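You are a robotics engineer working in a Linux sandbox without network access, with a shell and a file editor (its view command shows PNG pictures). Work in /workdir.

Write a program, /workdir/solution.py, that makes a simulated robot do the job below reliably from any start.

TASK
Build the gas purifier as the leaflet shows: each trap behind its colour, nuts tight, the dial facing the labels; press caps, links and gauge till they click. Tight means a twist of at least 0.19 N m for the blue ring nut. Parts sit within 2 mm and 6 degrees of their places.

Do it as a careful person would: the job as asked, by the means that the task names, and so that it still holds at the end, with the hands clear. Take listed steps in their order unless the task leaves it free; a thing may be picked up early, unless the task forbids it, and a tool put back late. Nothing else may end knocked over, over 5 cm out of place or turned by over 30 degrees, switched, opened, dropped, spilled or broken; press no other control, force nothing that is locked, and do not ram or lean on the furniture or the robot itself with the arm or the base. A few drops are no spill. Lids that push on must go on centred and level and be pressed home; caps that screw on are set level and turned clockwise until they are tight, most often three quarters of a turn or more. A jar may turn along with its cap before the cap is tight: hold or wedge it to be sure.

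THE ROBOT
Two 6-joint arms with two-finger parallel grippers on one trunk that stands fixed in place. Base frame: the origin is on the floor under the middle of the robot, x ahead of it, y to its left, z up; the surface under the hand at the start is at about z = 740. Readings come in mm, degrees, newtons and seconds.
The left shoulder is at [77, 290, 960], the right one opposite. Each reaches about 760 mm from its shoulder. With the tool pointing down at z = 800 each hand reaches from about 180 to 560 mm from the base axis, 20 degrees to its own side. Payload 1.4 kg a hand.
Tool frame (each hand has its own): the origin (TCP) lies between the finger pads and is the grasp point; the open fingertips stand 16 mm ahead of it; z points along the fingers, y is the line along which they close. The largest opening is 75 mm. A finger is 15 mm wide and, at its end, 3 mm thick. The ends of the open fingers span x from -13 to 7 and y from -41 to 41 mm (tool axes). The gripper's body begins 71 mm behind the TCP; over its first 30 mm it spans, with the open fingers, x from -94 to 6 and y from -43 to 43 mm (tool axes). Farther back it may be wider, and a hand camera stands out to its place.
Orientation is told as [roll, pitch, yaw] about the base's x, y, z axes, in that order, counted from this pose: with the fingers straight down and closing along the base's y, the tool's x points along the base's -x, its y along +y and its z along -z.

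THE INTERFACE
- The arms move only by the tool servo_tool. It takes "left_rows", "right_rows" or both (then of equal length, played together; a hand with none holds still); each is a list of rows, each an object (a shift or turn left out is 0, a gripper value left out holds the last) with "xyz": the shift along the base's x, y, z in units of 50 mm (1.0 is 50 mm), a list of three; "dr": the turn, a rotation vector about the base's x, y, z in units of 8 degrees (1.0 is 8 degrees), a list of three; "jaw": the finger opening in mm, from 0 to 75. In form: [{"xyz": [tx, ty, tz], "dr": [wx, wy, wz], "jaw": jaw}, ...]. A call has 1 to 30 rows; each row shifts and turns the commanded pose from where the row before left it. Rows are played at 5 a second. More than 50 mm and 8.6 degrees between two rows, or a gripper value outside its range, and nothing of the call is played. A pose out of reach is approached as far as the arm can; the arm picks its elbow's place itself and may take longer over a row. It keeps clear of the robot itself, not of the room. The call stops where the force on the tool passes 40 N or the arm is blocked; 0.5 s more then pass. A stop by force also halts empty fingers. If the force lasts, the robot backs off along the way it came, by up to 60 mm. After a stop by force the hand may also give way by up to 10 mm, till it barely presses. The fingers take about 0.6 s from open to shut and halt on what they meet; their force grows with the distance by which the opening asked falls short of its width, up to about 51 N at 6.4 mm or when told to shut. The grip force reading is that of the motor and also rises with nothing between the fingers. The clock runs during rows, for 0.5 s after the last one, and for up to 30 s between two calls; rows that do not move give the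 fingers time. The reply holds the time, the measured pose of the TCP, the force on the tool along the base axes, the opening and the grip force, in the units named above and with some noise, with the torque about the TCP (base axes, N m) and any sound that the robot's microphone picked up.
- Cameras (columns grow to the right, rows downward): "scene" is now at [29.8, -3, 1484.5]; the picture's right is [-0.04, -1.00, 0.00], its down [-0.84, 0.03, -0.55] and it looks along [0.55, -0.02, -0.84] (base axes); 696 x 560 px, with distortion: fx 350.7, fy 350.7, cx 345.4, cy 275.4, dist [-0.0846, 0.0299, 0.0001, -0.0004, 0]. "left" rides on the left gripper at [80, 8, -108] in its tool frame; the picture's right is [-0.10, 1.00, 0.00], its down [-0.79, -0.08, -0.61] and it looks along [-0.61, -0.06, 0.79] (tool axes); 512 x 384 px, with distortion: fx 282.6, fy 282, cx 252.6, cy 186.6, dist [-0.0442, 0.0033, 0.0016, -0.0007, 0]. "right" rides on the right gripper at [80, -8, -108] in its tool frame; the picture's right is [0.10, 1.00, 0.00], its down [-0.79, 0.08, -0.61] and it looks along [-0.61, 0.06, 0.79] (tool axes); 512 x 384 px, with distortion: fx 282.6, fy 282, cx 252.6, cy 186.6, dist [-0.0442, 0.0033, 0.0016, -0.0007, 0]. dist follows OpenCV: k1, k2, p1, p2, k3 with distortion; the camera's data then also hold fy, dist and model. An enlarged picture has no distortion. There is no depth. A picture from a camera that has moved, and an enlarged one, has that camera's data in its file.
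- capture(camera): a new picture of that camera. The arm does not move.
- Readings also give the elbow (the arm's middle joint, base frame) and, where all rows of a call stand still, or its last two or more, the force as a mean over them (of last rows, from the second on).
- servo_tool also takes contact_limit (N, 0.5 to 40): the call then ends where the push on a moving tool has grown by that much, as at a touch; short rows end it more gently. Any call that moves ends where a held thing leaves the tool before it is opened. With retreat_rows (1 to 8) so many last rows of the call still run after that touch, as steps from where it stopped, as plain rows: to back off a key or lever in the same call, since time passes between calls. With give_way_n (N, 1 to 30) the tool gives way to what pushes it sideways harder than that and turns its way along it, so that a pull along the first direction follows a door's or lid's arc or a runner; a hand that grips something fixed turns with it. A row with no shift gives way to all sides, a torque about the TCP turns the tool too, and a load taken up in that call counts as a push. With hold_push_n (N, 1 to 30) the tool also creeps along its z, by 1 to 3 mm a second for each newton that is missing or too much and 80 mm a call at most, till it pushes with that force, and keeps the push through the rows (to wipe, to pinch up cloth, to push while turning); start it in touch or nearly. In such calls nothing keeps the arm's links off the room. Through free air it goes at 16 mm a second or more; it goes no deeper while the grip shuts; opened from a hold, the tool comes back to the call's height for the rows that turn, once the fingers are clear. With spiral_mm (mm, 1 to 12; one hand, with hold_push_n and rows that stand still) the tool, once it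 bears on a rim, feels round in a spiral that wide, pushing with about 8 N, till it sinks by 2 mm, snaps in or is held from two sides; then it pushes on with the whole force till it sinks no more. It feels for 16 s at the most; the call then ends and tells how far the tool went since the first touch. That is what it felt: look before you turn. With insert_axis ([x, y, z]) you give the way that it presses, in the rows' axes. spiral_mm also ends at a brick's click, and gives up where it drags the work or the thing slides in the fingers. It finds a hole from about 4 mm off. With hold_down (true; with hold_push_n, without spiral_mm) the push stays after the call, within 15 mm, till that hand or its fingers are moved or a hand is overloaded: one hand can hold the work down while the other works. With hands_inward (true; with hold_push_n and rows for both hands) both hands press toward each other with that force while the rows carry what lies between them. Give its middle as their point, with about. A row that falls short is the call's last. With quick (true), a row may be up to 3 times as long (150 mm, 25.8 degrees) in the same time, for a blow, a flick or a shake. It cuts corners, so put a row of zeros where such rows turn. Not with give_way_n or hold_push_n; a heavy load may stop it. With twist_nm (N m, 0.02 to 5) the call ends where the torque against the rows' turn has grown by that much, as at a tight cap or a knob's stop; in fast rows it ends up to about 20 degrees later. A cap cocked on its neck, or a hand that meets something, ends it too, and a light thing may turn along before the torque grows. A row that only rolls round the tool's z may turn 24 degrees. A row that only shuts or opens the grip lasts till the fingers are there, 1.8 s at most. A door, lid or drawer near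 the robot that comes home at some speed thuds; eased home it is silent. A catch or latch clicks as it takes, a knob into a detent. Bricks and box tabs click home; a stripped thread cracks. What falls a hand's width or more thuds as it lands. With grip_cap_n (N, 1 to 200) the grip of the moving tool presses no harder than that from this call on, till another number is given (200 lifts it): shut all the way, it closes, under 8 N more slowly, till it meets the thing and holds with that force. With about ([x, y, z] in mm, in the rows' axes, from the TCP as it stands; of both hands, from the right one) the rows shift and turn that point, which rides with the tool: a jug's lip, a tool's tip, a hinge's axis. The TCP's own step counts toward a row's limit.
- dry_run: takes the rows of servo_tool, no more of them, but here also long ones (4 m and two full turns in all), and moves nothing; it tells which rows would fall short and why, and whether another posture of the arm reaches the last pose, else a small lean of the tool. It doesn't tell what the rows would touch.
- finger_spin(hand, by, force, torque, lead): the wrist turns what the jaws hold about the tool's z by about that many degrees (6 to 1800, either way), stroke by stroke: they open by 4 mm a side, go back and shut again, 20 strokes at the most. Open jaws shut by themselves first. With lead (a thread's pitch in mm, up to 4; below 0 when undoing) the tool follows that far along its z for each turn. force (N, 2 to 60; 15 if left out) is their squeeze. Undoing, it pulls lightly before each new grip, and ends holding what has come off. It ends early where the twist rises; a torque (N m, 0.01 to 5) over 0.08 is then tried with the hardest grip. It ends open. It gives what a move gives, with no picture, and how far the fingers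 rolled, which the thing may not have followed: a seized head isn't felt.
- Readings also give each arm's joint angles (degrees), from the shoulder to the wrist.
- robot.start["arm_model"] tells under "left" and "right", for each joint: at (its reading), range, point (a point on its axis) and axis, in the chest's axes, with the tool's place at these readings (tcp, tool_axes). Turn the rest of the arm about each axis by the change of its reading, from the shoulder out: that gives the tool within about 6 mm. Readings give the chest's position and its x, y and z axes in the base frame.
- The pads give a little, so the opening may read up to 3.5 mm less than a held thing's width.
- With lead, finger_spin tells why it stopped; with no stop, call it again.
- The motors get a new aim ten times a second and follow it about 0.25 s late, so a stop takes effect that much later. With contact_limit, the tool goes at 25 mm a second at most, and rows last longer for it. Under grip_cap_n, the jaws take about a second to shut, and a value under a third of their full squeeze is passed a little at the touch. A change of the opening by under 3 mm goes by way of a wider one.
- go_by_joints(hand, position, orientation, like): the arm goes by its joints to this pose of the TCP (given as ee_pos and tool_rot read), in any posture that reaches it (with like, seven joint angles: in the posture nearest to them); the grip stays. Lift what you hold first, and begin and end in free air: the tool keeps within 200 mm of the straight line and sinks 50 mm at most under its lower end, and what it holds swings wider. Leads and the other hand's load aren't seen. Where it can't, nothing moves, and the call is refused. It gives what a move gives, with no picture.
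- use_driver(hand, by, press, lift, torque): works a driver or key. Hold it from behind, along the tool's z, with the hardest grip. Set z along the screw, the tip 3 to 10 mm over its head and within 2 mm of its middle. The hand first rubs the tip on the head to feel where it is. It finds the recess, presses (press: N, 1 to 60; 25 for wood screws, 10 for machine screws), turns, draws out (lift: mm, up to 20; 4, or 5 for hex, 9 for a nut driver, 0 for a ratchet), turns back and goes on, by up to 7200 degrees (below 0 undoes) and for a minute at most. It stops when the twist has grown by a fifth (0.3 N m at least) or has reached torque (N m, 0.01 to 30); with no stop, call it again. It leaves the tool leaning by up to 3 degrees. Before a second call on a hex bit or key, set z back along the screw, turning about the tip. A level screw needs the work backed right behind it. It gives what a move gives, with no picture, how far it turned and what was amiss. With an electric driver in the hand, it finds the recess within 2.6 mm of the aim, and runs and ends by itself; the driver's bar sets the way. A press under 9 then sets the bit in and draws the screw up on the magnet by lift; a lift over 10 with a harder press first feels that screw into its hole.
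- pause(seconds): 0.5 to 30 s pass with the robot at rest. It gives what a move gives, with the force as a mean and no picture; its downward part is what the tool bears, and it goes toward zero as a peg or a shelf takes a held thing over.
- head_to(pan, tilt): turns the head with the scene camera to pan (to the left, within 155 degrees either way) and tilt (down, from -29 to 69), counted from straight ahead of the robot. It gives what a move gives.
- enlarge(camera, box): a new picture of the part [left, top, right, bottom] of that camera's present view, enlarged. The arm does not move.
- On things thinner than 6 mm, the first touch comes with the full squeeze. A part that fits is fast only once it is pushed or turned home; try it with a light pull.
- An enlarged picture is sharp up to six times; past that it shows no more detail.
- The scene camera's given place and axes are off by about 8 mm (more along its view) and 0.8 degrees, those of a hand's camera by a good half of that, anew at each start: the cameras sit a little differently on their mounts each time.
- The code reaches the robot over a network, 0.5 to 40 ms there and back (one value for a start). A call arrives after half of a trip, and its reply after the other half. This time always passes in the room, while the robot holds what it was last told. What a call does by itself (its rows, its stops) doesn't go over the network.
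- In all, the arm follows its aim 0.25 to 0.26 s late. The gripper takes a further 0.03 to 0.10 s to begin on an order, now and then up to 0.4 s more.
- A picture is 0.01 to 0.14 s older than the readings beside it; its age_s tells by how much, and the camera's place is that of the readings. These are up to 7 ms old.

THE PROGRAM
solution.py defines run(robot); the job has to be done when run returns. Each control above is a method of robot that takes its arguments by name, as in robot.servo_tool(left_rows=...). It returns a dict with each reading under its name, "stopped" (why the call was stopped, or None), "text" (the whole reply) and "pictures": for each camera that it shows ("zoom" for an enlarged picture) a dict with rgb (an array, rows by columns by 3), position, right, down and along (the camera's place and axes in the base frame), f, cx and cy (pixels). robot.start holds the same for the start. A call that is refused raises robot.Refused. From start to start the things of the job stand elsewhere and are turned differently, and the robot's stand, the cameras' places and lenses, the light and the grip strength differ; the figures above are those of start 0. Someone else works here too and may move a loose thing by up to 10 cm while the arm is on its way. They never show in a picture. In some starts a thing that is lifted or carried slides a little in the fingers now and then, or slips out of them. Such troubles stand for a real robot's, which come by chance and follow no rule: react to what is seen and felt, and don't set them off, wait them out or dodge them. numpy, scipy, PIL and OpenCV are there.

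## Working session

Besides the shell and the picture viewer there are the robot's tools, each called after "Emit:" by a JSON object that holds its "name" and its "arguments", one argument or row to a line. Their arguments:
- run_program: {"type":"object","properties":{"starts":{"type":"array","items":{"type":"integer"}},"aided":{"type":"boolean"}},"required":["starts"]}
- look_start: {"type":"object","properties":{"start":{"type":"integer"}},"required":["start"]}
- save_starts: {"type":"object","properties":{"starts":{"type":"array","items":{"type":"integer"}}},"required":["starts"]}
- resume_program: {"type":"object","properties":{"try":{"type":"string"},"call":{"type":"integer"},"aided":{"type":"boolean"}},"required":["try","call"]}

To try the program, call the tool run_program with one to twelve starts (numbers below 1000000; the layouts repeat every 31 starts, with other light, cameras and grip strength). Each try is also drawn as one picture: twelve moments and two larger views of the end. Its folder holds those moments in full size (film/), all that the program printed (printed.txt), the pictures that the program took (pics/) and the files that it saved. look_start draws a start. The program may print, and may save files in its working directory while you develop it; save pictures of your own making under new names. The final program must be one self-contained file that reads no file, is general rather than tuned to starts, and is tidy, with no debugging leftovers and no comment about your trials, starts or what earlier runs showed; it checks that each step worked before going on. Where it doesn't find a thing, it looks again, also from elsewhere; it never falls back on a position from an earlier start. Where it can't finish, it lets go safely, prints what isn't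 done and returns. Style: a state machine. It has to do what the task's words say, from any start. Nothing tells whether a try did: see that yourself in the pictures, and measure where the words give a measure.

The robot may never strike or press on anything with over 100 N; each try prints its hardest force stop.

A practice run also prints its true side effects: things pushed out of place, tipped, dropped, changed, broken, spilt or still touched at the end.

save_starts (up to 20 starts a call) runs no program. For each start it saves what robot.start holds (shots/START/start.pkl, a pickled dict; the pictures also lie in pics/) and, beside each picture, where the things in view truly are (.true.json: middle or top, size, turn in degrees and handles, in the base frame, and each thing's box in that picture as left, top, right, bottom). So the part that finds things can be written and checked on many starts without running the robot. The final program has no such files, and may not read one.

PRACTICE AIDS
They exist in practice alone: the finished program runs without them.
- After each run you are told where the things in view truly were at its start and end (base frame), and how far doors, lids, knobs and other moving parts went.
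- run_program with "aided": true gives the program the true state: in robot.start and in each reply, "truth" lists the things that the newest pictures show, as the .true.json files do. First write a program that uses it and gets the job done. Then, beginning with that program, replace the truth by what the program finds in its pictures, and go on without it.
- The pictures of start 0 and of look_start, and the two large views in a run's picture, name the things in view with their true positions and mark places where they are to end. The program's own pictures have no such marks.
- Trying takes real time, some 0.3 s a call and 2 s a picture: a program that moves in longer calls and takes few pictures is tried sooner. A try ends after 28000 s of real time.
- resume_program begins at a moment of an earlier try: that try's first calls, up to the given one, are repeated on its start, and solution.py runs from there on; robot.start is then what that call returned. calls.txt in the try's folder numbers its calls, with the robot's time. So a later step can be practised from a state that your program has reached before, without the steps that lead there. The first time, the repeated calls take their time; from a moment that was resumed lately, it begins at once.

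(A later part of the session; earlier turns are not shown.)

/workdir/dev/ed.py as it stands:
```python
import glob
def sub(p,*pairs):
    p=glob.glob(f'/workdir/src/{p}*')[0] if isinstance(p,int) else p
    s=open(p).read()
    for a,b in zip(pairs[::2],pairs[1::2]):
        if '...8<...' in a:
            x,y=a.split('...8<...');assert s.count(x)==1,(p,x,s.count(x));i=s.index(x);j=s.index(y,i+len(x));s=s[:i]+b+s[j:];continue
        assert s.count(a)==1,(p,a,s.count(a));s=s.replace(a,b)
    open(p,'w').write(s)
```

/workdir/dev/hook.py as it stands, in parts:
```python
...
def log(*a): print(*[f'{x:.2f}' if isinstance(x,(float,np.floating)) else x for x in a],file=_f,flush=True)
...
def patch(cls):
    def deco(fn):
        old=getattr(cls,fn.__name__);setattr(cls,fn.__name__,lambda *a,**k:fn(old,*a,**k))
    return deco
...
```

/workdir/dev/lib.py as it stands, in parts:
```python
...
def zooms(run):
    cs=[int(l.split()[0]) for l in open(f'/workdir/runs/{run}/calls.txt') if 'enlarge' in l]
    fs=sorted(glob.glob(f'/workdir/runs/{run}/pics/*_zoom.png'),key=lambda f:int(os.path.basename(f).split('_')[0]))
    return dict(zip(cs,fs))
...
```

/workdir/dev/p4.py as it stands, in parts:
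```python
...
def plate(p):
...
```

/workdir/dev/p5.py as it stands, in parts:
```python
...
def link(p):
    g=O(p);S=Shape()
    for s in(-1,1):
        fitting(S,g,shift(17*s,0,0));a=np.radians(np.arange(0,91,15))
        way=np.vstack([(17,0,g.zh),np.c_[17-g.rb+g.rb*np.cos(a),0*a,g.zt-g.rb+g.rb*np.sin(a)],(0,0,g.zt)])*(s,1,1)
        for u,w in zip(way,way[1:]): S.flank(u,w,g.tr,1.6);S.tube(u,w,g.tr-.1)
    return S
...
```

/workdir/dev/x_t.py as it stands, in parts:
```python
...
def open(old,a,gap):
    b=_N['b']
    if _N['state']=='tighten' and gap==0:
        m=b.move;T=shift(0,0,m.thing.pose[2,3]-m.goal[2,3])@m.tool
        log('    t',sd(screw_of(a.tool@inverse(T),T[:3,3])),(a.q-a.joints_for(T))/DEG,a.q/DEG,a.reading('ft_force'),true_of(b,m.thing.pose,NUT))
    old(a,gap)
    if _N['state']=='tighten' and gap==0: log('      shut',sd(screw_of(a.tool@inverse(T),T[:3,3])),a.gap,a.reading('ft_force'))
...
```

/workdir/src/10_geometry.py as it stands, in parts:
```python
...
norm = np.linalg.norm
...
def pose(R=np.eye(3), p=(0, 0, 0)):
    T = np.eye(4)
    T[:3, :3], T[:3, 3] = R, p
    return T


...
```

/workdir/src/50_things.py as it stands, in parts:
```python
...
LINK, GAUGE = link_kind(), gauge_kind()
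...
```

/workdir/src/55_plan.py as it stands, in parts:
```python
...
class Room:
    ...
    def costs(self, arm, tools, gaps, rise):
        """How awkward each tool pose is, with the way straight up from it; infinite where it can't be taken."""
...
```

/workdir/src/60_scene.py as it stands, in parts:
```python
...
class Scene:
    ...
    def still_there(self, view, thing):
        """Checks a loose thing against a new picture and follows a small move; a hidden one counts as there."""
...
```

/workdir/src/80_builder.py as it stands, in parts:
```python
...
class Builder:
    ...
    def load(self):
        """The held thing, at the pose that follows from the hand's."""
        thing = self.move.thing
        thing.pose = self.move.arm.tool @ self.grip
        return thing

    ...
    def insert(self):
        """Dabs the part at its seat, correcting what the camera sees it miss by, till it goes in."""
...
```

```bash
cd /workdir && ls runs | tail -14 && ls runs/044_* -d | head -1 | xargs ls && grep -n "def still_there" -A22 src/60_scene.py && cat S
```

```text
042_start153
043_start153
044_start155
044_start161
044_start163
044_start164
044_start167
044_start169
044_start172
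044_start173
044_start174
044_start179
044_start180
044_start182
calls.txt
d
film
film.png
log.txt
pics
printed.txt
s
solution.py
v
400:    def still_there(self, view, thing):
401-        """Checks a loose thing against a new picture and follows a small move; a hidden one counts as there."""
402-        seen = [len(visible_edges(view, [thing.body], screens)[0]) for screens in (self.screens(view, thing), ())]
403-        if seen[0] < max(0.4 * seen[1], 40):
404-            return True
405-        before, pixel = thing.pose, view.project(thing.middle)
406-        self.match([view], thing)
407-        if norm(view.project(thing.middle) - pixel) < 2 and not thing.upright:
408-            thing.pose = before
409-        return thing.merit > 0.2
410-
411-    # ---- a hand's camera
412-
413-    def locate(self, view, thing, pivot, prior):
414-        """Fits a thing that is about where it is thought to be."""
415-        return seek([(view, *visible_edges(view, [thing.body], self.screens(view, thing)))], pivot, prior)
416-
417-    def find_flange(self, view, thing):
418-        """Turns a tube end for end if the picture shows its flange at the other end."""
419-        def support(T):
420-            points, tangents = visible_edges(view, [(thing.kind.shape, T)], self.screens(view, thing))
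421-            fit = seek([(view, points, tangents)], thing.middle, belief((3, 3, 1.2), 2.5))
422-            rim = norm(carry(inverse(T), points)[:, :2], axis=1) > thing.kind.girth - 1
#!/bin/sh
# S run: one summary per start
for d in /workdir/runs/$1_*; do s=${d##*/}; echo "== $s $(( ${s##*start} % 31 )) $(grep -v '^ *$' $d/printed.txt | tail -1 | cut -c1-200) moves $(grep -c ^MOVE $d/log.txt) dabs $(awk '/^INSERT/{f=1;n=-1;next} /^[A-Z]/{if(f)printf "%d ",n;f=0} /miss/{n++}' $d/log.txt)"; /workdir/L $s | awk '/^MOVE/{m=$2" "$3} /^[A-Z]* c[0-9]/{c=$2} /SETBACK|CRASH|Error|! force|heard/&&!/snap/{print " ",c,m,":",$0}' | cut -c1-150 | sed 's/SETBACK //;s/stopped in row//' | head -${2:-12}; done
```

```bash
cd /workdir && ls runs/044_start155/film && python3 -c "
from PIL import Image
import glob
for f in sorted(glob.glob('runs/044_start155/film/*'))[-4:]+['runs/044_start155/film.png']:
    try: print(f, Image.open(f).size)
    except Exception as e: print(f,e)
"
```

```text
00_0s.png
01_69s.png
02_127s.png
03_178s.png
04_279s.png
05_432s.png
06_661s.png
07_857s.png
08_1055s.png
09_1232s.png
10_1518s.png
11_1798s.png
runs/044_start155/film/08_1055s.png (640, 400)
runs/044_start155/film/09_1232s.png (640, 400)
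runs/044_start155/film/10_1518s.png (640, 400)
runs/044_start155/film/11_1798s.png (640, 400)
runs/044_start155/film.png (1280, 1000)
```

View /workdir/runs/044_start155/film.png

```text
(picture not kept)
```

```bash
cd /workdir && cat > dev/last.py <<'E'
import sys,glob,cv2,numpy as np,os
# last.py NNN: the last wide hand picture and the last enlarged picture of each start
ims=[]
for d in sorted(glob.glob(f'/workdir/runs/{sys.argv[1]}_*')):
    fs=sorted(glob.glob(d+'/pics/*.png'),key=lambda f:int(os.path.basename(f).split('_')[0]))
    print(d[-8:],[os.path.basename(f) for f in fs[-4:]],len(fs))
E
python3 dev/last.py 044; ls runs/044_start155/v | tail -8
```

```text
start155 ['1740_zoom.png', '1741_zoom.png', '1742_zoom.png', '1743_zoom.png'] 583
start161 ['2032_zoom.png', '2033_zoom.png', '2034_zoom.png', '2035_zoom.png'] 761
start163 ['1483_zoom.png', '1484_zoom.png', '1485_zoom.png', '1486_zoom.png'] 447
start164 ['1608_zoom.png', '1609_zoom.png', '1610_zoom.png', '1611_zoom.png'] 440
start167 ['1946_zoom.png', '1947_zoom.png', '1948_zoom.png', '1949_zoom.png'] 720
start169 ['1549_zoom.png', '1550_zoom.png', '1551_zoom.png', '1552_zoom.png'] 456
start172 ['1947_zoom.png', '1948_zoom.png', '1949_zoom.png', '1950_zoom.png'] 614
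start173 ['1959_zoom.png', '1960_zoom.png', '1961_zoom.png', '1962_zoom.png'] 665
start174 ['1802_zoom.png', '1803_zoom.png', '1804_zoom.png', '1805_zoom.png'] 608
start179 ['1738_zoom.png', '1739_zoom.png', '1740_zoom.png', '1741_zoom.png'] 497
start180 ['1812_zoom.png', '1813_zoom.png', '1814_zoom.png', '1815_zoom.png'] 540
start182 ['1972_zoom.png', '1973_zoom.png', '1974_zoom.png', '1975_zoom.png'] 666
240_approach_recon.jpg
241_approach_approach.jpg
242_carry_load.jpg
243_insert_load.jpg
244_insert_load.jpg
245_check_absorb.jpg
246_check_check.jpg
247_look_head.jpg
```

```bash
cd /workdir && cat > dev/last.py <<'E'
import sys,glob,cv2,numpy as np,os
# last.py NNN [back]: one of the last pictures of each start
ims=[];back=int(sys.argv[2]) if len(sys.argv)>2 else 0
for d in sorted(glob.glob(f'/workdir/runs/{sys.argv[1]}_*')):
    calls=open(d+'/calls.txt').read().splitlines()
    hand=[l for l in calls if 'enlarge' in l and 'scene' not in l]
    n=int(hand[-1-back].split()[0].rstrip(':.'))
    f=glob.glob(f'{d}/pics/{n:03d}_*.png') or glob.glob(f'{d}/pics/*{n}_*.png')
    im=cv2.imread(f[0]);k=min(320/im.shape[1],300/im.shape[0]);im=cv2.resize(im,None,fx=k,fy=k,interpolation=cv2.INTER_AREA)
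    c=np.zeros((300,320,3),np.uint8);c[:im.shape[0],:im.shape[1]]=im
    cv2.putText(c,d.split('start')[1],(4,18),0,.6,(0,255,255),2);ims.append(c)
while len(ims)%4: ims.append(ims[0]*0)
cv2.imwrite('/tmp/a.jpg',np.vstack([np.hstack(ims[i:i+4]) for i in range(0,len(ims),4)]),[1,88])
E
tail -22 runs/044_start155/calls.txt | cut -c1-120; python3 dev/last.py 044
```

```text
1657 1785.5 s servo_tool
1658 1785.5 s enlarge
1659 1785.5 s enlarge
1660 1788.7 s servo_tool
1661 1788.7 s enlarge
1662 1788.7 s enlarge
1663 1790.1 s servo_tool
1664 1791.2 s servo_tool
1665 1792.3 s servo_tool
1666 1793.4 s servo_tool
1667 1794.1 s servo_tool
1668 1794.1 s enlarge
1669 1794.1 s enlarge
1670 1798.1 s servo_tool
1671 1798.1 s enlarge
1672 1798.1 s enlarge
1673 1798.1 s enlarge
1674 1798.2 s enlarge
1675 1798.2 s enlarge
1676 1798.2 s enlarge
1677 1798.2 s enlarge
1678 1798.2 s enlargeTraceback (most recent call last):
  File "/workdir/dev/last.py", line 9, in <module>
    im=cv2.imread(f[0]);k=min(320/im.shape[1],300/im.shape[0]);im=cv2.resize(im,None,fx=k,fy=k,interpolation=cv2.INTER_AREA)
                  ~^^^
IndexError: list index out of range
```

```bash
cd /workdir && cat > dev/last.py <<'E'
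import sys,glob,cv2,numpy as np,os,json
# last.py NNN [back]: one of the last hand pictures of each start -> /tmp/a.jpg
ims=[];back=int(sys.argv[2]) if len(sys.argv)>2 else 0
for d in sorted(glob.glob(f'/workdir/runs/{sys.argv[1]}_*')):
    fs=sorted(glob.glob(d+'/pics/*.png'),key=lambda f:int(os.path.basename(f).split('_')[0]))[-40:]
    fs=[f for f in fs if json.load(open(f[:-4]+'.json'))['position'][2]<1350]
    im=cv2.imread(fs[-1-back]);k=min(320/im.shape[1],280/im.shape[0]);im=cv2.resize(im,None,fx=k,fy=k,interpolation=cv2.INTER_AREA)
    c=np.zeros((280,320,3),np.uint8);c[:im.shape[0],:im.shape[1]]=im
    cv2.putText(c,d.split('start')[1],(4,18),0,.6,(0,255,255),2);ims.append(c)
while len(ims)%4: ims.append(ims[0]*0)
cv2.imwrite('/tmp/a.jpg',np.vstack([np.hstack(ims[i:i+4]) for i in range(0,len(ims),4)]),[1,88])
E
ls runs/044_start155/pics | tail -2; python3 dev/last.py 044 && echo ok
```

```text
961_zoom.json
961_zoom.pngTraceback (most recent call last):
  File "/workdir/dev/last.py", line 7, in <module>
    im=cv2.imread(fs[-1-back]);k=min(320/im.shape[1],280/im.shape[0]);im=cv2.resize(im,None,fx=k,fy=k,interpolation=cv2.INTER_AREA)
                  ~~^^^^^^^^^
IndexError: list index out of range
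```

```bash
cd /workdir && cat runs/044_start155/pics/1743_zoom.json | head -c 600; echo; ls runs/044_start155/pics | grep png | sort -n | tail -24 | tr '\n' ' '; cat runs/044_start155/pics/1735_zoom.json | head -c 400; df -h /workdir | tail -1
```

```text
{"position": [28.3, 0.1, 1483.0], "right": [0.0002, -1.0, 0.0], "down": [-0.8489, -0.0002, -0.5286], "along": [0.5286, 0.0001, -0.8489], "f": 1293.1, "cx": -336.6, "cy": 168.6, "age_s": 0.028}
1701_zoom.png 1702_zoom.png 1703_zoom.png 1704_zoom.png 1705_zoom.png 1710_zoom.png 1711_zoom.png 1712_zoom.png 1720_zoom.png 1721_zoom.png 1723_zoom.png 1724_zoom.png 1726_zoom.png 1727_zoom.png 1733_zoom.png 1734_zoom.png 1736_zoom.png 1737_zoom.png 1738_zoom.png 1739_zoom.png 1740_zoom.png 1741_zoom.png 1742_zoom.png 1743_zoom.png /dev/vda        252G   21G   61G  26% /cat: runs/044_start155/pics/1735_zoom.json: No such file or directory
```

```bash
cd /workdir && sed -i 's/\[-40:\]/[-400:]/' dev/last.py && python3 dev/last.py 044 && echo ok
```

```text
ok
```

View /tmp/a.jpg

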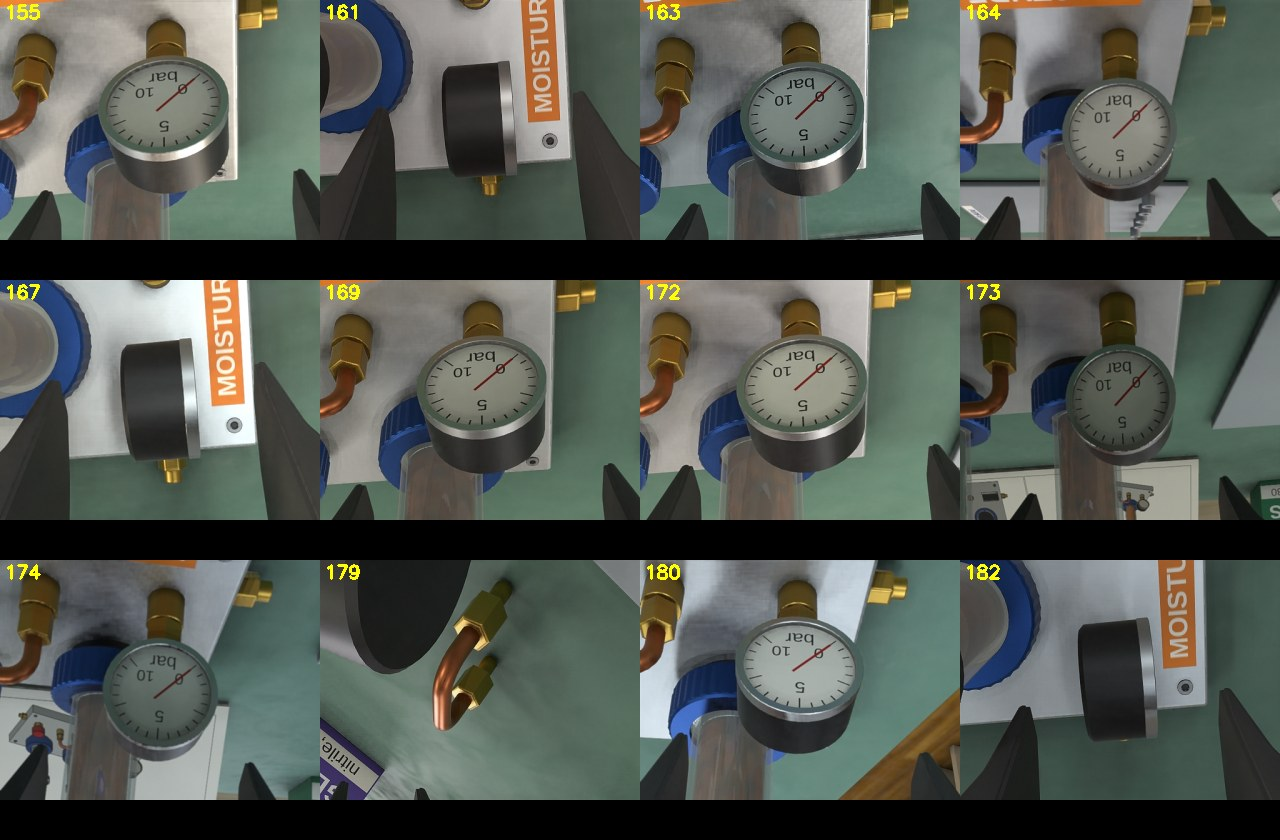

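```bash
cd /workdir && for d in runs/044_*; do echo -n "${d##*start} "; grep ' check ' $d/log.txt | tail -3 | sed 's/ *#[0-9]* check//' | tr '\n' ' '; echo; done; grep -n "def update" -A32 src/60_scene.py
```

```text
155  0.65/154 [-0.1 -0.   0.7][0.1 0.3 0.6]  0.66/178 [0.1 0.3 0.4][-0.1 -0.9  0.1]  0.64/206 [-0.5  0.2  1.1][-0.5 -0.1  0.2] 
161  0.62/157 [0.  0.1 0.8][-0.  -0.3 -0.3]  0.68/150 [-0.2  0.   0.7][-0.1  0.2  0.3]  0.70/155 [-0.1  0.   1.6][-0.1  0.3  0.1] 
163  0.71/155 [-0.1 -0.   0.7][0.5 0.  0.2]  0.71/150 [0.3 0.1 0.8][0.4 0.3 0.6]  0.67/205 [-0.6  0.2  1.1][-0.4 -0.2  0. ] 
164  0.66/148 [0.1 0.1 0.1][-0.2  0.3 -0. ]  0.60/154 [-0.   0.2  0.4][-0.6 -0.3  0.1]  0.52/208 [0.2 0.5 0.9][-0.4  0.4  2. ] 
167  0.65/152 [0.3 0.  0.9][0.4 0.1 0.5]  0.71/148 [-0.1 -0.1  0.6][ 0.4  0.1 -0.5]  0.71/158 [-0.  -0.   1.5][0.3 0.3 0.1] 
169  0.69/147 [-0.1  0.1  0.6][0.1 0.4 0.2]  0.62/151 [-0.1  0.1  0.6][-0.3  0.1 -0. ]  0.63/210 [-0.6  0.1  1.4][-0.4 -0.3  0.2] 
172  0.66/154 [-0.1  0.   0.8][-0.3  0.3 -0.2]  0.69/153 [-0.1  0.   0.9][-0.2  0.4  0.2]  0.65/203 [-0.4  0.   1. ][-0.3 -0.3  0.3] 
173  0.70/151 [-0.1 -0.1  1.1][ 0.4 -0.1  0.2]  0.75/179 [0.1 0.2 0.4][ 0.3 -1.2  0.7]  0.63/209 [-0.5 -0.   0.7][-0.3 -0.1  1. ] 
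174  0.61/150 [-0.   0.   0.8][-0.1 -0.2  0. ]  0.63/149 [-0.1  0.   0.4][-0.5  0.1  0.3]  0.61/209 [-0.5  0.1  0.5][-0.1  0.1  0.1] 
179  0.85/128 [-0.5 -0.3  0.1][-0.   0.1 -0. ]  0.73/134 [-0.3  0.2  0. ][0.1 0.2 0. ]  0.68/151 [0.  0.  0.4][-0.7 -0.1  0.1] 
180  0.75/155 [-0.2  0.2  0.4][-0.1  0.1  0. ]  0.62/154 [0.3 0.  0.9][-0.4  0.3  0.1]  0.65/205 [-0.2 -0.4  1. ][ 0.2  0.2 -0.1] 
182  0.70/179 [0.1 0.4 0.4][ 0.2 -1.2  0.3]  0.68/178 [0.1 0.2 0.4][ 0.1 -1.4  0.6]  0.72/142 [-0.1 -0.   1.1][0.2 0.5 0.4] 
380:    def update(self, screens):
381-        """Looks whether all is still where it was and, if no arm screens the view, searches for what is not."""
382-        view = self.photograph(screens)
383-        motion = self.follow_plate(view)
384-        for thing in [self.plate, *self.fitted]:
385-            thing.pose = motion @ thing.pose
386-        if min((self.match([view], board).merit for board in self.boards), default=0) < 0.15:
387-            self.boards = []
388-            self.find_boards(view)
389-        self.loose = [thing for thing in self.loose if self.still_there(view, thing)]
390-        if screens:
391-            return
392-        small = cv2.blur(view.rgb, (5, 5))[::2, ::2]
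393-        changed = cv2.absdiff(small, small if self.earlier is None else self.earlier).max(2) > 14
394-        changed = cv2.morphologyEx(np.uint8(255) * changed, cv2.MORPH_OPEN, np.ones((3, 3)))
395-        changed = cv2.resize(cv2.dilate(changed, np.ones((11, 11))), view.size, interpolation=cv2.INTER_NEAREST)
396-        self.suspects = self.search(view, changed)
397-        if self.earlier is None or not self.missing():
398-            self.earlier = small.copy()
399-
400-    def still_there(self, view, thing):
401-        """Checks a loose thing against a new picture and follows a small move; a hidden one counts as there."""
402-        seen = [len(visible_edges(view, [thing.body], screens)[0]) for screens in (self.screens(view, thing), ())]
403-        if seen[0] < max(0.4 * seen[1], 40):
404-            return True
405-        before, pixel = thing.pose, view.project(thing.middle)
406-        self.match([view], thing)
407-        if norm(view.project(thing.middle) - pixel) < 2 and not thing.upright:
408-            thing.pose = before
409-        return thing.merit > 0.2
410-
411-    # ---- a hand's camera
412-
```

```bash
cd /workdir && sed -n 1,200p src/50_things.py | grep -n -i "link\|def \|class " | head -60; grep -n "^LINK" -A14 src/50_things.py | head -60; for d in runs/04[14]_*; do awk -v s=${d##*/} '/^MOVE/{m=($2=="link"&&/seat/);if(m)printf "\n%s %s %s %s %s",s,$3,$4,$5,$9} m&&/^INSERT/{printf " I"} m&&/miss/{printf "."} m&&/^PRESS/{printf " P"} m&&/SETBACK/{printf " %s",substr($0,9,50)}' $d/log.txt; done | cut -c1-140
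```

```text
12:LINK_LYING, LINK_PROPPED = 101.5, 78.0
15:def drum(radius, z0, z1, at=np.eye(4)):
20:def slab(half_x, half_y, z0, z1, at=np.eye(4)):
24:def pinch(point, pad, pitch, closing=np.eye(4)):
29:class Kind:
32:    def __init__(self, name, colour, shape, solids, grasps=(), symmetry=36, rests=()):
47:    def postures(self, step):
56:    def tilts(self):
63:    def attitudes(self):
72:class Thing:
73:    def __init__(self, kind, T, merit=0.0):
77:    def upright(self):
81:    def on_pins(self):
82:        return self.upright and self.kind in (LINK, GAUGE)
85:    def righting(self):
90:    def lean(self):
94:    def likelihood(self):
99:    def reversed(self):
104:    def body(self):
108:    def solids(self):
112:    def middle(self):
116:    def corners(self):
124:def rim_grasps(width, middle, rise, depths):
133:def tube_grasps(width):
140:def tip_grasps(width, lowest):
150:def plate_kind():
172:def board_kind(posts, holders):
186:def add_fitting(shape, at, across, top):
198:def link_kind():
12:LINK_LYING, LINK_PROPPED = 101.5, 78.0
13-
14-
15-def drum(radius, z0, z1, at=np.eye(4)):
16-    """A solid to keep clear of: its pose, the half sides of its core, its rounding and its half height."""
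17-    return at @ shift(0, 0, (z0 + z1) / 2), 0.0, 0.0, radius, (z1 - z0) / 2
18-
19-
20-def slab(half_x, half_y, z0, z1, at=np.eye(4)):
21-    return at @ shift(0, 0, (z0 + z1) / 2), half_x, half_y, 0.0, (z1 - z0) / 2
22-
23-
24-def pinch(point, pad, pitch, closing=np.eye(4)):
25-    """The tool's pose on a thing: the pad's point lies on its point, and the hand leans about the closing line."""
26-    return shift(point) @ closing @ leaning_hand(0, pitch) @ shift(-np.asarray(pad, float))
--
278:LINK, GAUGE = link_kind(), gauge_kind()
279-TRAPS = [trap_kind(colour) for colour in ("orange", "green", "black")]
280-BOARDS = board_kind(POSTS, []), board_kind([], HOLDERS)
281-SOCKET = Kind("socket", "grey", Shape().turned([(21.6, 20), (21.6, RIM)], [], []), [drum(21.6, 20, RIM)],
282-              tip_grasps(43, 24))
283-FITTED_NUT = nut_kind()
284-HANDLES = SOCKET, FITTED_NUT

041_start128 right cost6.0 g87 760.] I.. P
041_start128 right cost11.7 g16 748.] I.. P RELEASE the link has popped out gap44.1
041_start128 right cost10.6 g16 p29>49 I.. P PRESS stopped in row 4 (right hand): the arm was b
041_start128 left cost11.0 g15 p34>44 I...... P
041_start129 right cost3.0 g94 760.] I.
041_start129 right cost6.9 g96 760.] I.. P
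041_start131 right cost2.6 g94 768.] I..
041_start131 right cost6.4 g100 760.] I.. P
041_start135 right cost4.9 g9 768.] I..
041_start135 right cost6.3 g104 760.] I.
041_start137 right cost3.1 g90 760.] I.
041_start137 right cost6.4 g104 760.] I.
041_start145 right cost5.0 g10 760.] I.
041_start145 left cost5.1 g98 p18>18 I.
041_start146 left cost2.7 g90 p20>20 I.
041_start146 left cost11.4 g15 p34>44 APPROACH the link is not where it was gap60.9
041_start146 left cost12.0 g15 p34>44 I.. P PRESS the link does not click gap44.1
041_start146 left cost2.7 g90 p20>20 I.
041_start149 right cost2.8 g101 771.] APPROACH the link is not where it was gap22.4
041_start149 right cost3.4 g101 771.] APPROACH the link is not where it was gap22.4
041_start149 right cost4.0 g101 771.] GRASP the straight way is out of reach gap22.4
041_start149 right cost4.6 g101 771.] APPROACH the link is not where it was gap22.4
041_start149 right cost5.2 g101 771.] APPROACH the link is not where it was gap22.4
041_start149 right cost5.4 g102 771.] APPROACH the link is not where it was gap22.4
041_start149 right cost5.6 g108 771.] APPROACH the link is not where it was gap22.4
041_start149 right cost5.8 g101 771.] APPROACH the link is not where it was gap22.4
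041_start149 right cost6.0 g102 771.] APPROACH the link is not where it was gap22.4
041_start151 right cost10.9 g15 749.] I.. P PRESS stopped in row 4 (right hand): the arm was b
041_start151 right cost11.3 g15 p35>44 I.. P PRESS stopped in row 4 (right hand): the arm was b
041_start151 left cost12.5 g16 p30>49 I...... P
041_start151 right cost10.8 g15 748.] I.. P PRESS stopped in row 4 (right hand): the arm was b
041_start151 right cost11.6 g16 748.] I... P PRESS stopped in row 4 (right hand): the arm was b
041_start151 right cost2.9 g90 768.] I... P
041_start152 right cost3.2 g97 768.] I.
041_start152 right cost2.9 g90 761.] I.. P
041_start153 right cost5.8 g108 761.] I.
041_start153 right cost3.0 g94 p17>20
041_start153 right cost11.1 g15 748.] I... P
041_start154 right cost2.7 g90 760.] I.
041_start154 right cost3.0 g90 769.] I...
044_start155 right cost3.5 g97 760.] I..
044_start155 right cost10.9 g15 748.] I.. P
044_start161 left cost7.8 g76 p36>36 I..
044_start161 right cost11.6 g16 748.]
044_start161 right cost2.8 g90 768.] I.. P
044_start163 right cost6.3 g96 760.] I..
044_start163 right cost5.1 g90 761.] CARRY the link sits badly in the fingers gap5.1
044_start163 left cost2.8 g94 p20>20 I..
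044_start164 left cost5.1 g98 p18>18 I... P
044_start164 right cost6.4 g104 760.] I..
044_start167 left cost2.8 g94 p20>20 I..
044_start167 right cost6.1 g104 761.] I.. P PRESS the link does not click gap5.1
044_start167 right cost6.5 g104 p36>36 I.. P
044_start169 right cost3.3 g97 p25>25 I..
044_start169 right cost2.9 g90 768.] I..
044_start172 right cost2.9 g90 760.] I.. P
044_start172 right cost4.7 g90 769.] I..
044_start173 right cost3.4 g97 769.] I..
044_start173 right cost10.9 g15 749.] I.. P
044_start174 right cost2.9 g90 p21>20 I..
044_start174 right cost3.5 g90 760.] I..
044_start179 left cost3.3 g97 760.] I...
044_start179 right cost12.3 g111 760.] GRASP the straight way is out of reach gap22.3
044_start179 right cost13.8 g110 760.] CARRY stopped in row 15 (right hand): the held thi CHOOSE no hand can get at the link gap16.0 CHOOSE 
044_start180 right cost2.8 g101 771.]
044_start180 right cost5.8 g108 760.] I...
044_start180 right cost10.6 g6 748.] I.. P RELEASE the link has popped out gap43.8
044_start180 right cost8.9 g6 784.] I.. P
044_start182 right cost10.8 g15 749.] I... P
044_start182 right cost10.9 g15 749.] I.. P
```

```bash
cd /workdir && sed -n 196,225p src/50_things.py; python3 - <<'E'
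import sys;sys.path.insert(0,'dev')
from lib import *
for g in (6,15,16,76,87,90,94,96,97,98,100,101,104,108,110,111):
    T=LINK.grasps[g];print(g,T[:3,3].round(1),'z',T[:3,2].round(2),'y',T[:3,1].round(2),LINK.widths[g],LINK.costs[g])
E
grep -n "MOVE link right cost6.1" -A32 runs/044_start167/log.txt | cut -c1-150
```

```text
def link_kind():
    shape = Shape()
    a = np.radians(np.arange(0, 91, 15))
    for side in (-1, 1):
        add_fitting(shape, shift(17 * side, 0, 0), 6.45, 20.8)
        way = np.vstack([(17, 0, 20.8), np.c_[8 + 9 * np.cos(a), 0 * a, 28 + 9 * np.sin(a)], (0, 0, 37)]) * (side, 1, 1)
        for p, q in zip(way, way[1:]):
            shape.flank(p, q, 3.07, 1.2)
            shape.tube(p, q, 2.95)
            shape.paint("copper", [(2.9, 0)], pose(swing(EZ, q - p), (p + q) / 2))
    grasps = [(pinch((x, 0, 18), (1 - 2.5 * np.sin(2 * pitch), 0, 12.5), pitch, spin(EZ, np.pi / 2)), width, cost)
              for x, width, cost in ((0, 45, 0.3), (-17, 11, 3), (17, 11, 3))
              for pitch in PITCHES if cost < 1 or abs(pitch) > 40 * DEG]
    lying = spin(EX, LINK_LYING * DEG)
    grasps += [(pinch((0, 0, 37), (1 + 3 * np.sin(pitch), 0, 14.5), pitch, lying @ spin(EZ, half)), 6, 2)
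               for pitch in PITCHES[np.abs(PITCHES) < 50 * DEG] for half in (0, np.pi)]
    grasps += [(pinch((0, 0, 37), (0.5, 0, 11), pitch, spin(EX, lean)), 6, 0.3 * pitch ** 2)
               for pitch in np.radians([-30, -15, 0, 15, 30, 45, 54, 60]) for lean in np.radians(range(-30, 31, 10))]
    return Kind("link", "copper", shape, [slab(22.6, 6.4, 0, 21), slab(20, 3, 21, 40)], grasps, 2, [(EX, LINK_LYING)])


def gauge_kind():
    shape = Shape()
    add_fitting(shape, np.eye(4), 7.45, 23)
    case, needle = shift(DIAL) @ spin(EX, np.pi / 2), shift(DIAL - 12.2 * EY) @ spin(EY, 46 * DEG)
    shape.turned([(18.4, -10.9), (19.8, -9.4), (20.05, 8.1), (20, 11.9), (17.65, 12)], [(19.8, -9.4, 8)],
                 [(18.4, 0, -10.9, 8), (19.75, 0, -9.3, 11.9)], case)
    for side in (-0.4, 0.4):
6 [ 0.  10.4 25.7] z [-0.   -0.62 -0.79] y [-1.  0.  0.] 45 0.3
15 [-0.  -9.8 26. ] z [ 0.    0.69 -0.72] y [-1.  0.  0.] 45 0.3
16 [ -0.  -10.3  25.2] z [ 0.    0.75 -0.66] y [-1.  0.  0.] 45 0.3
76 [ 5.9  3.2 45.7] z [-0.5  -0.3  -0.81] y [ 0.    0.94 -0.34] 6 0.0822467033424113
87 [ 3.3 -3.6 46.9] z [-0.26  0.33 -0.91] y [0.   0.94 0.34] 6 0.020561675835602825
90 [ 0.5  3.8 47.3] z [ 0.   -0.34 -0.94] y [ 0.    0.94 -0.34] 6 0.0
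94 [ 0.5 -3.8 47.3] z [ 0.    0.34 -0.94] y [0.   0.94 0.34] 6 0.0
96 [-2.4  5.4 46.3] z [ 0.26 -0.48 -0.84] y [ 0.    0.87 -0.5 ] 6 0.020561675835602825
97 [-2.4  3.7 47.1] z [ 0.26 -0.33 -0.91] y [ 0.    0.94 -0.34] 6 0.020561675835602825
98 [-2.4  1.9 47.6] z [ 0.26 -0.17 -0.95] y [ 0.    0.98 -0.17] 6 0.020561675835602825
100 [-2.4 -1.9 47.6] z [ 0.26  0.17 -0.95] y [0.   0.98 0.17] 6 0.020561675835602825
101 [-2.4 -3.7 47.1] z [ 0.26  0.33 -0.91] y [0.   0.94 0.34] 6 0.020561675835602825
104 [-5.1  3.3 46.2] z [ 0.5  -0.3  -0.81] y [ 0.    0.94 -0.34] 6 0.0822467033424113
108 [-5.1 -3.3 46.2] z [ 0.5   0.3  -0.81] y [0.   0.94 0.34] 6 0.0822467033424113
110 [-7.4  4.1 44. ] z [ 0.71 -0.35 -0.61] y [ 0.    0.87 -0.5 ] 6 0.18505508252042546
111 [-7.4  2.8 44.6] z [ 0.71 -0.24 -0.66] y [ 0.    0.94 -0.34] 6 0.18505508252042546
413:MOVE link right cost6.1 g104 [ 609. -343.  761.] p36>36 seat [469.   3. 762.] 
414-APPROACH c1396 t1553
415-   #183 absorb 0.59/477 [-0.6 -0.3  0.4][-0.2  0.2  0. ]
416-   #184 approach 0.68/171 [ 2.6 -0.6 -2.3][-0.7  0.5  0.6]
417-GRASP c1402 t1561
418-   gap 5.10
419-CARRY c1407 t1569
420-   see_load #185 0.52/131 [-0.4  0.  -3.3][ 8.  -4.9 -2.7] 
421-INSERT c1411 t1575
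422-   miss [-2.4  0.4 13.6][-0.4  0.8  0.3] #186 0.56/107 fix0.55/1192 F [-0.2  0.4  1.2] 
423-   miss [0.2 1.4 4.6][1.2 0.5 0.9] #187 0.60/89 fix0.56/1085 F [-0.9  1.2  3.1] 
424-PRESS c1417 t1581
425-SETBACK PRESS the link does not click gap5.1
426-RECOVER c1433 t1592
427-LOOK c1435 t1596
428-   plate 0.65   #196
429-CHOOSE c1444 t1601
430-MOVE link right cost6.5 g104 [464.   4. 782.] p36>36 seat [469.   3. 762.] 
431-CARRY c1444 t1601
432-   see_load #197 0.58/130 [ 0.4 -0.1 -0.8][ 0.2 -2.2  0.5] 
433-INSERT c1448 t1609
434-   miss [-2.5  1.1 13.1][-0.3  0.5  0.1] #198 0.62/106 fix0.54/1198 F [-0.3  0.3 -0.4] 
435-   miss [0.  0.9 4.3][0.3 0.3 0.2] #199 0.62/90 fix0.57/1120 F [0.4 0.5 4.6] 
436-PRESS c1454 t1615
437-  ! heard: snap
438-RELEASE c1469 t1626
439-CHECK c1473 t1631
440-   #207 absorb 0.51/1370 [-0.3  2.9  0.6][ 0.3 -0.1  0.1]
441-   #208 check 0.71/148 [-0.1 -0.1  0.6][ 0.4  0.1 -0.5]
442-LOOK c1476 t1632
443-   plate 0.63   #209
444-CHOOSE c1485 t1638
445-MOVE gauge right cost11.4 g174 [ 640. -294.  771.] p31>31 table [360. 200. 740.] 
```

```bash
cd /workdir && PYTHONPATH=dev python3 - <<'E'
from ed import sub
sub(80,'''            if tower[0].done and not tower[-1].done and not scene.still_there(scene.view, copy(tower[0].thing)):
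''','''            loose = tower[0].done and tower[-1].turned < 2 * np.pi
            if loose and not scene.still_there(scene.view, copy(tower[0].thing)):
''')
import json,glob
for s in (1,2,16,20,3,10,15,23,26,24,21,29):
    t=json.load(open(glob.glob(f'shots/{s}/pics/*scene.true.json')[0]))
    t=t if isinstance(t,list) else t.get('things',t)
    print(s,[(x['centre'],x.get('yaw')) for x in t if 'plate' in x['name']])
E
```

```text
1 [([566.0, 91.0, 763.0], -89.0)]
2 [([451.0, 69.0, 763.0], -177.0)]
16 [([544.0, 30.0, 763.0], -87.0)]
20 [([524.0, -59.0, 763.0], -88.0)]
3 [([553.0, 71.0, 763.0], 3.0)]
10 [([490.0, -59.0, 763.0], 90.0)]
15 [([460.0, 0.0, 763.0], -90.0)]
23 [([560.0, -50.0, 763.0], -90.0)]
26 [([570.0, 39.0, 763.0], -90.0)]
24 [([540.0, 69.0, 763.0], -171.0)]
21 [([501.0, 31.0, 763.0], 95.0)]
29 [([532.0, 133.0, 763.0], -16.0)]
```

```bash
cd /workdir && cat > dev/x_drag.py <<'E'
STOP=lambda b:b.setbacks>10
_F={}
@patch(Planner)
def hardship(old,p,plate,limit):
    if _F.get('at') is not None and norm(plate[:3,3]-_F['at'])<45: return np.inf
    return old(p,plate,limit)
@patch(Builder)
def choose(old,b):
    if 'on' not in _F:
        c=[t['centre'] for t in b.link.robot.start['truth'] if 'plate' in t['name']] or [[0,0]]
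        _F['on']=min(norm(np.subtract(c[0][:2],p)) for p in((566,91),(544,30),(570,39),(451,69)))<4
    if _F['on'] and 'at' not in _F and all(j.done for j in b.steps[4]):
        _F['at']=b.scene.plate.pose[:3,3].copy();b.prepared=False;b.plate_goal=None;log('FORCED drag')
    r=old(b)
    if _F.get('at') is not None and b.prepared: _F['at']=None
    return r
E
grep -n "class Link" -A8 src/*.py | head -12; ./mk "$(cat dev/x_drag.py)"
```

```text
src/45_arm.py:8:class Link:
src/45_arm.py-9-    """The line to the robot: keeps the newest readings and the sounds heard."""
src/45_arm.py-10-
src/45_arm.py-11-    def __init__(self, robot):
src/45_arm.py-12-        self.robot, self.readings, self.sounds = robot, dict(robot.start), []
src/45_arm.py-13-
src/45_arm.py-14-    def call(self, name, **arguments):
src/45_arm.py-15-        try:
src/45_arm.py-16-            reply = getattr(self.robot, name)(**arguments)
```

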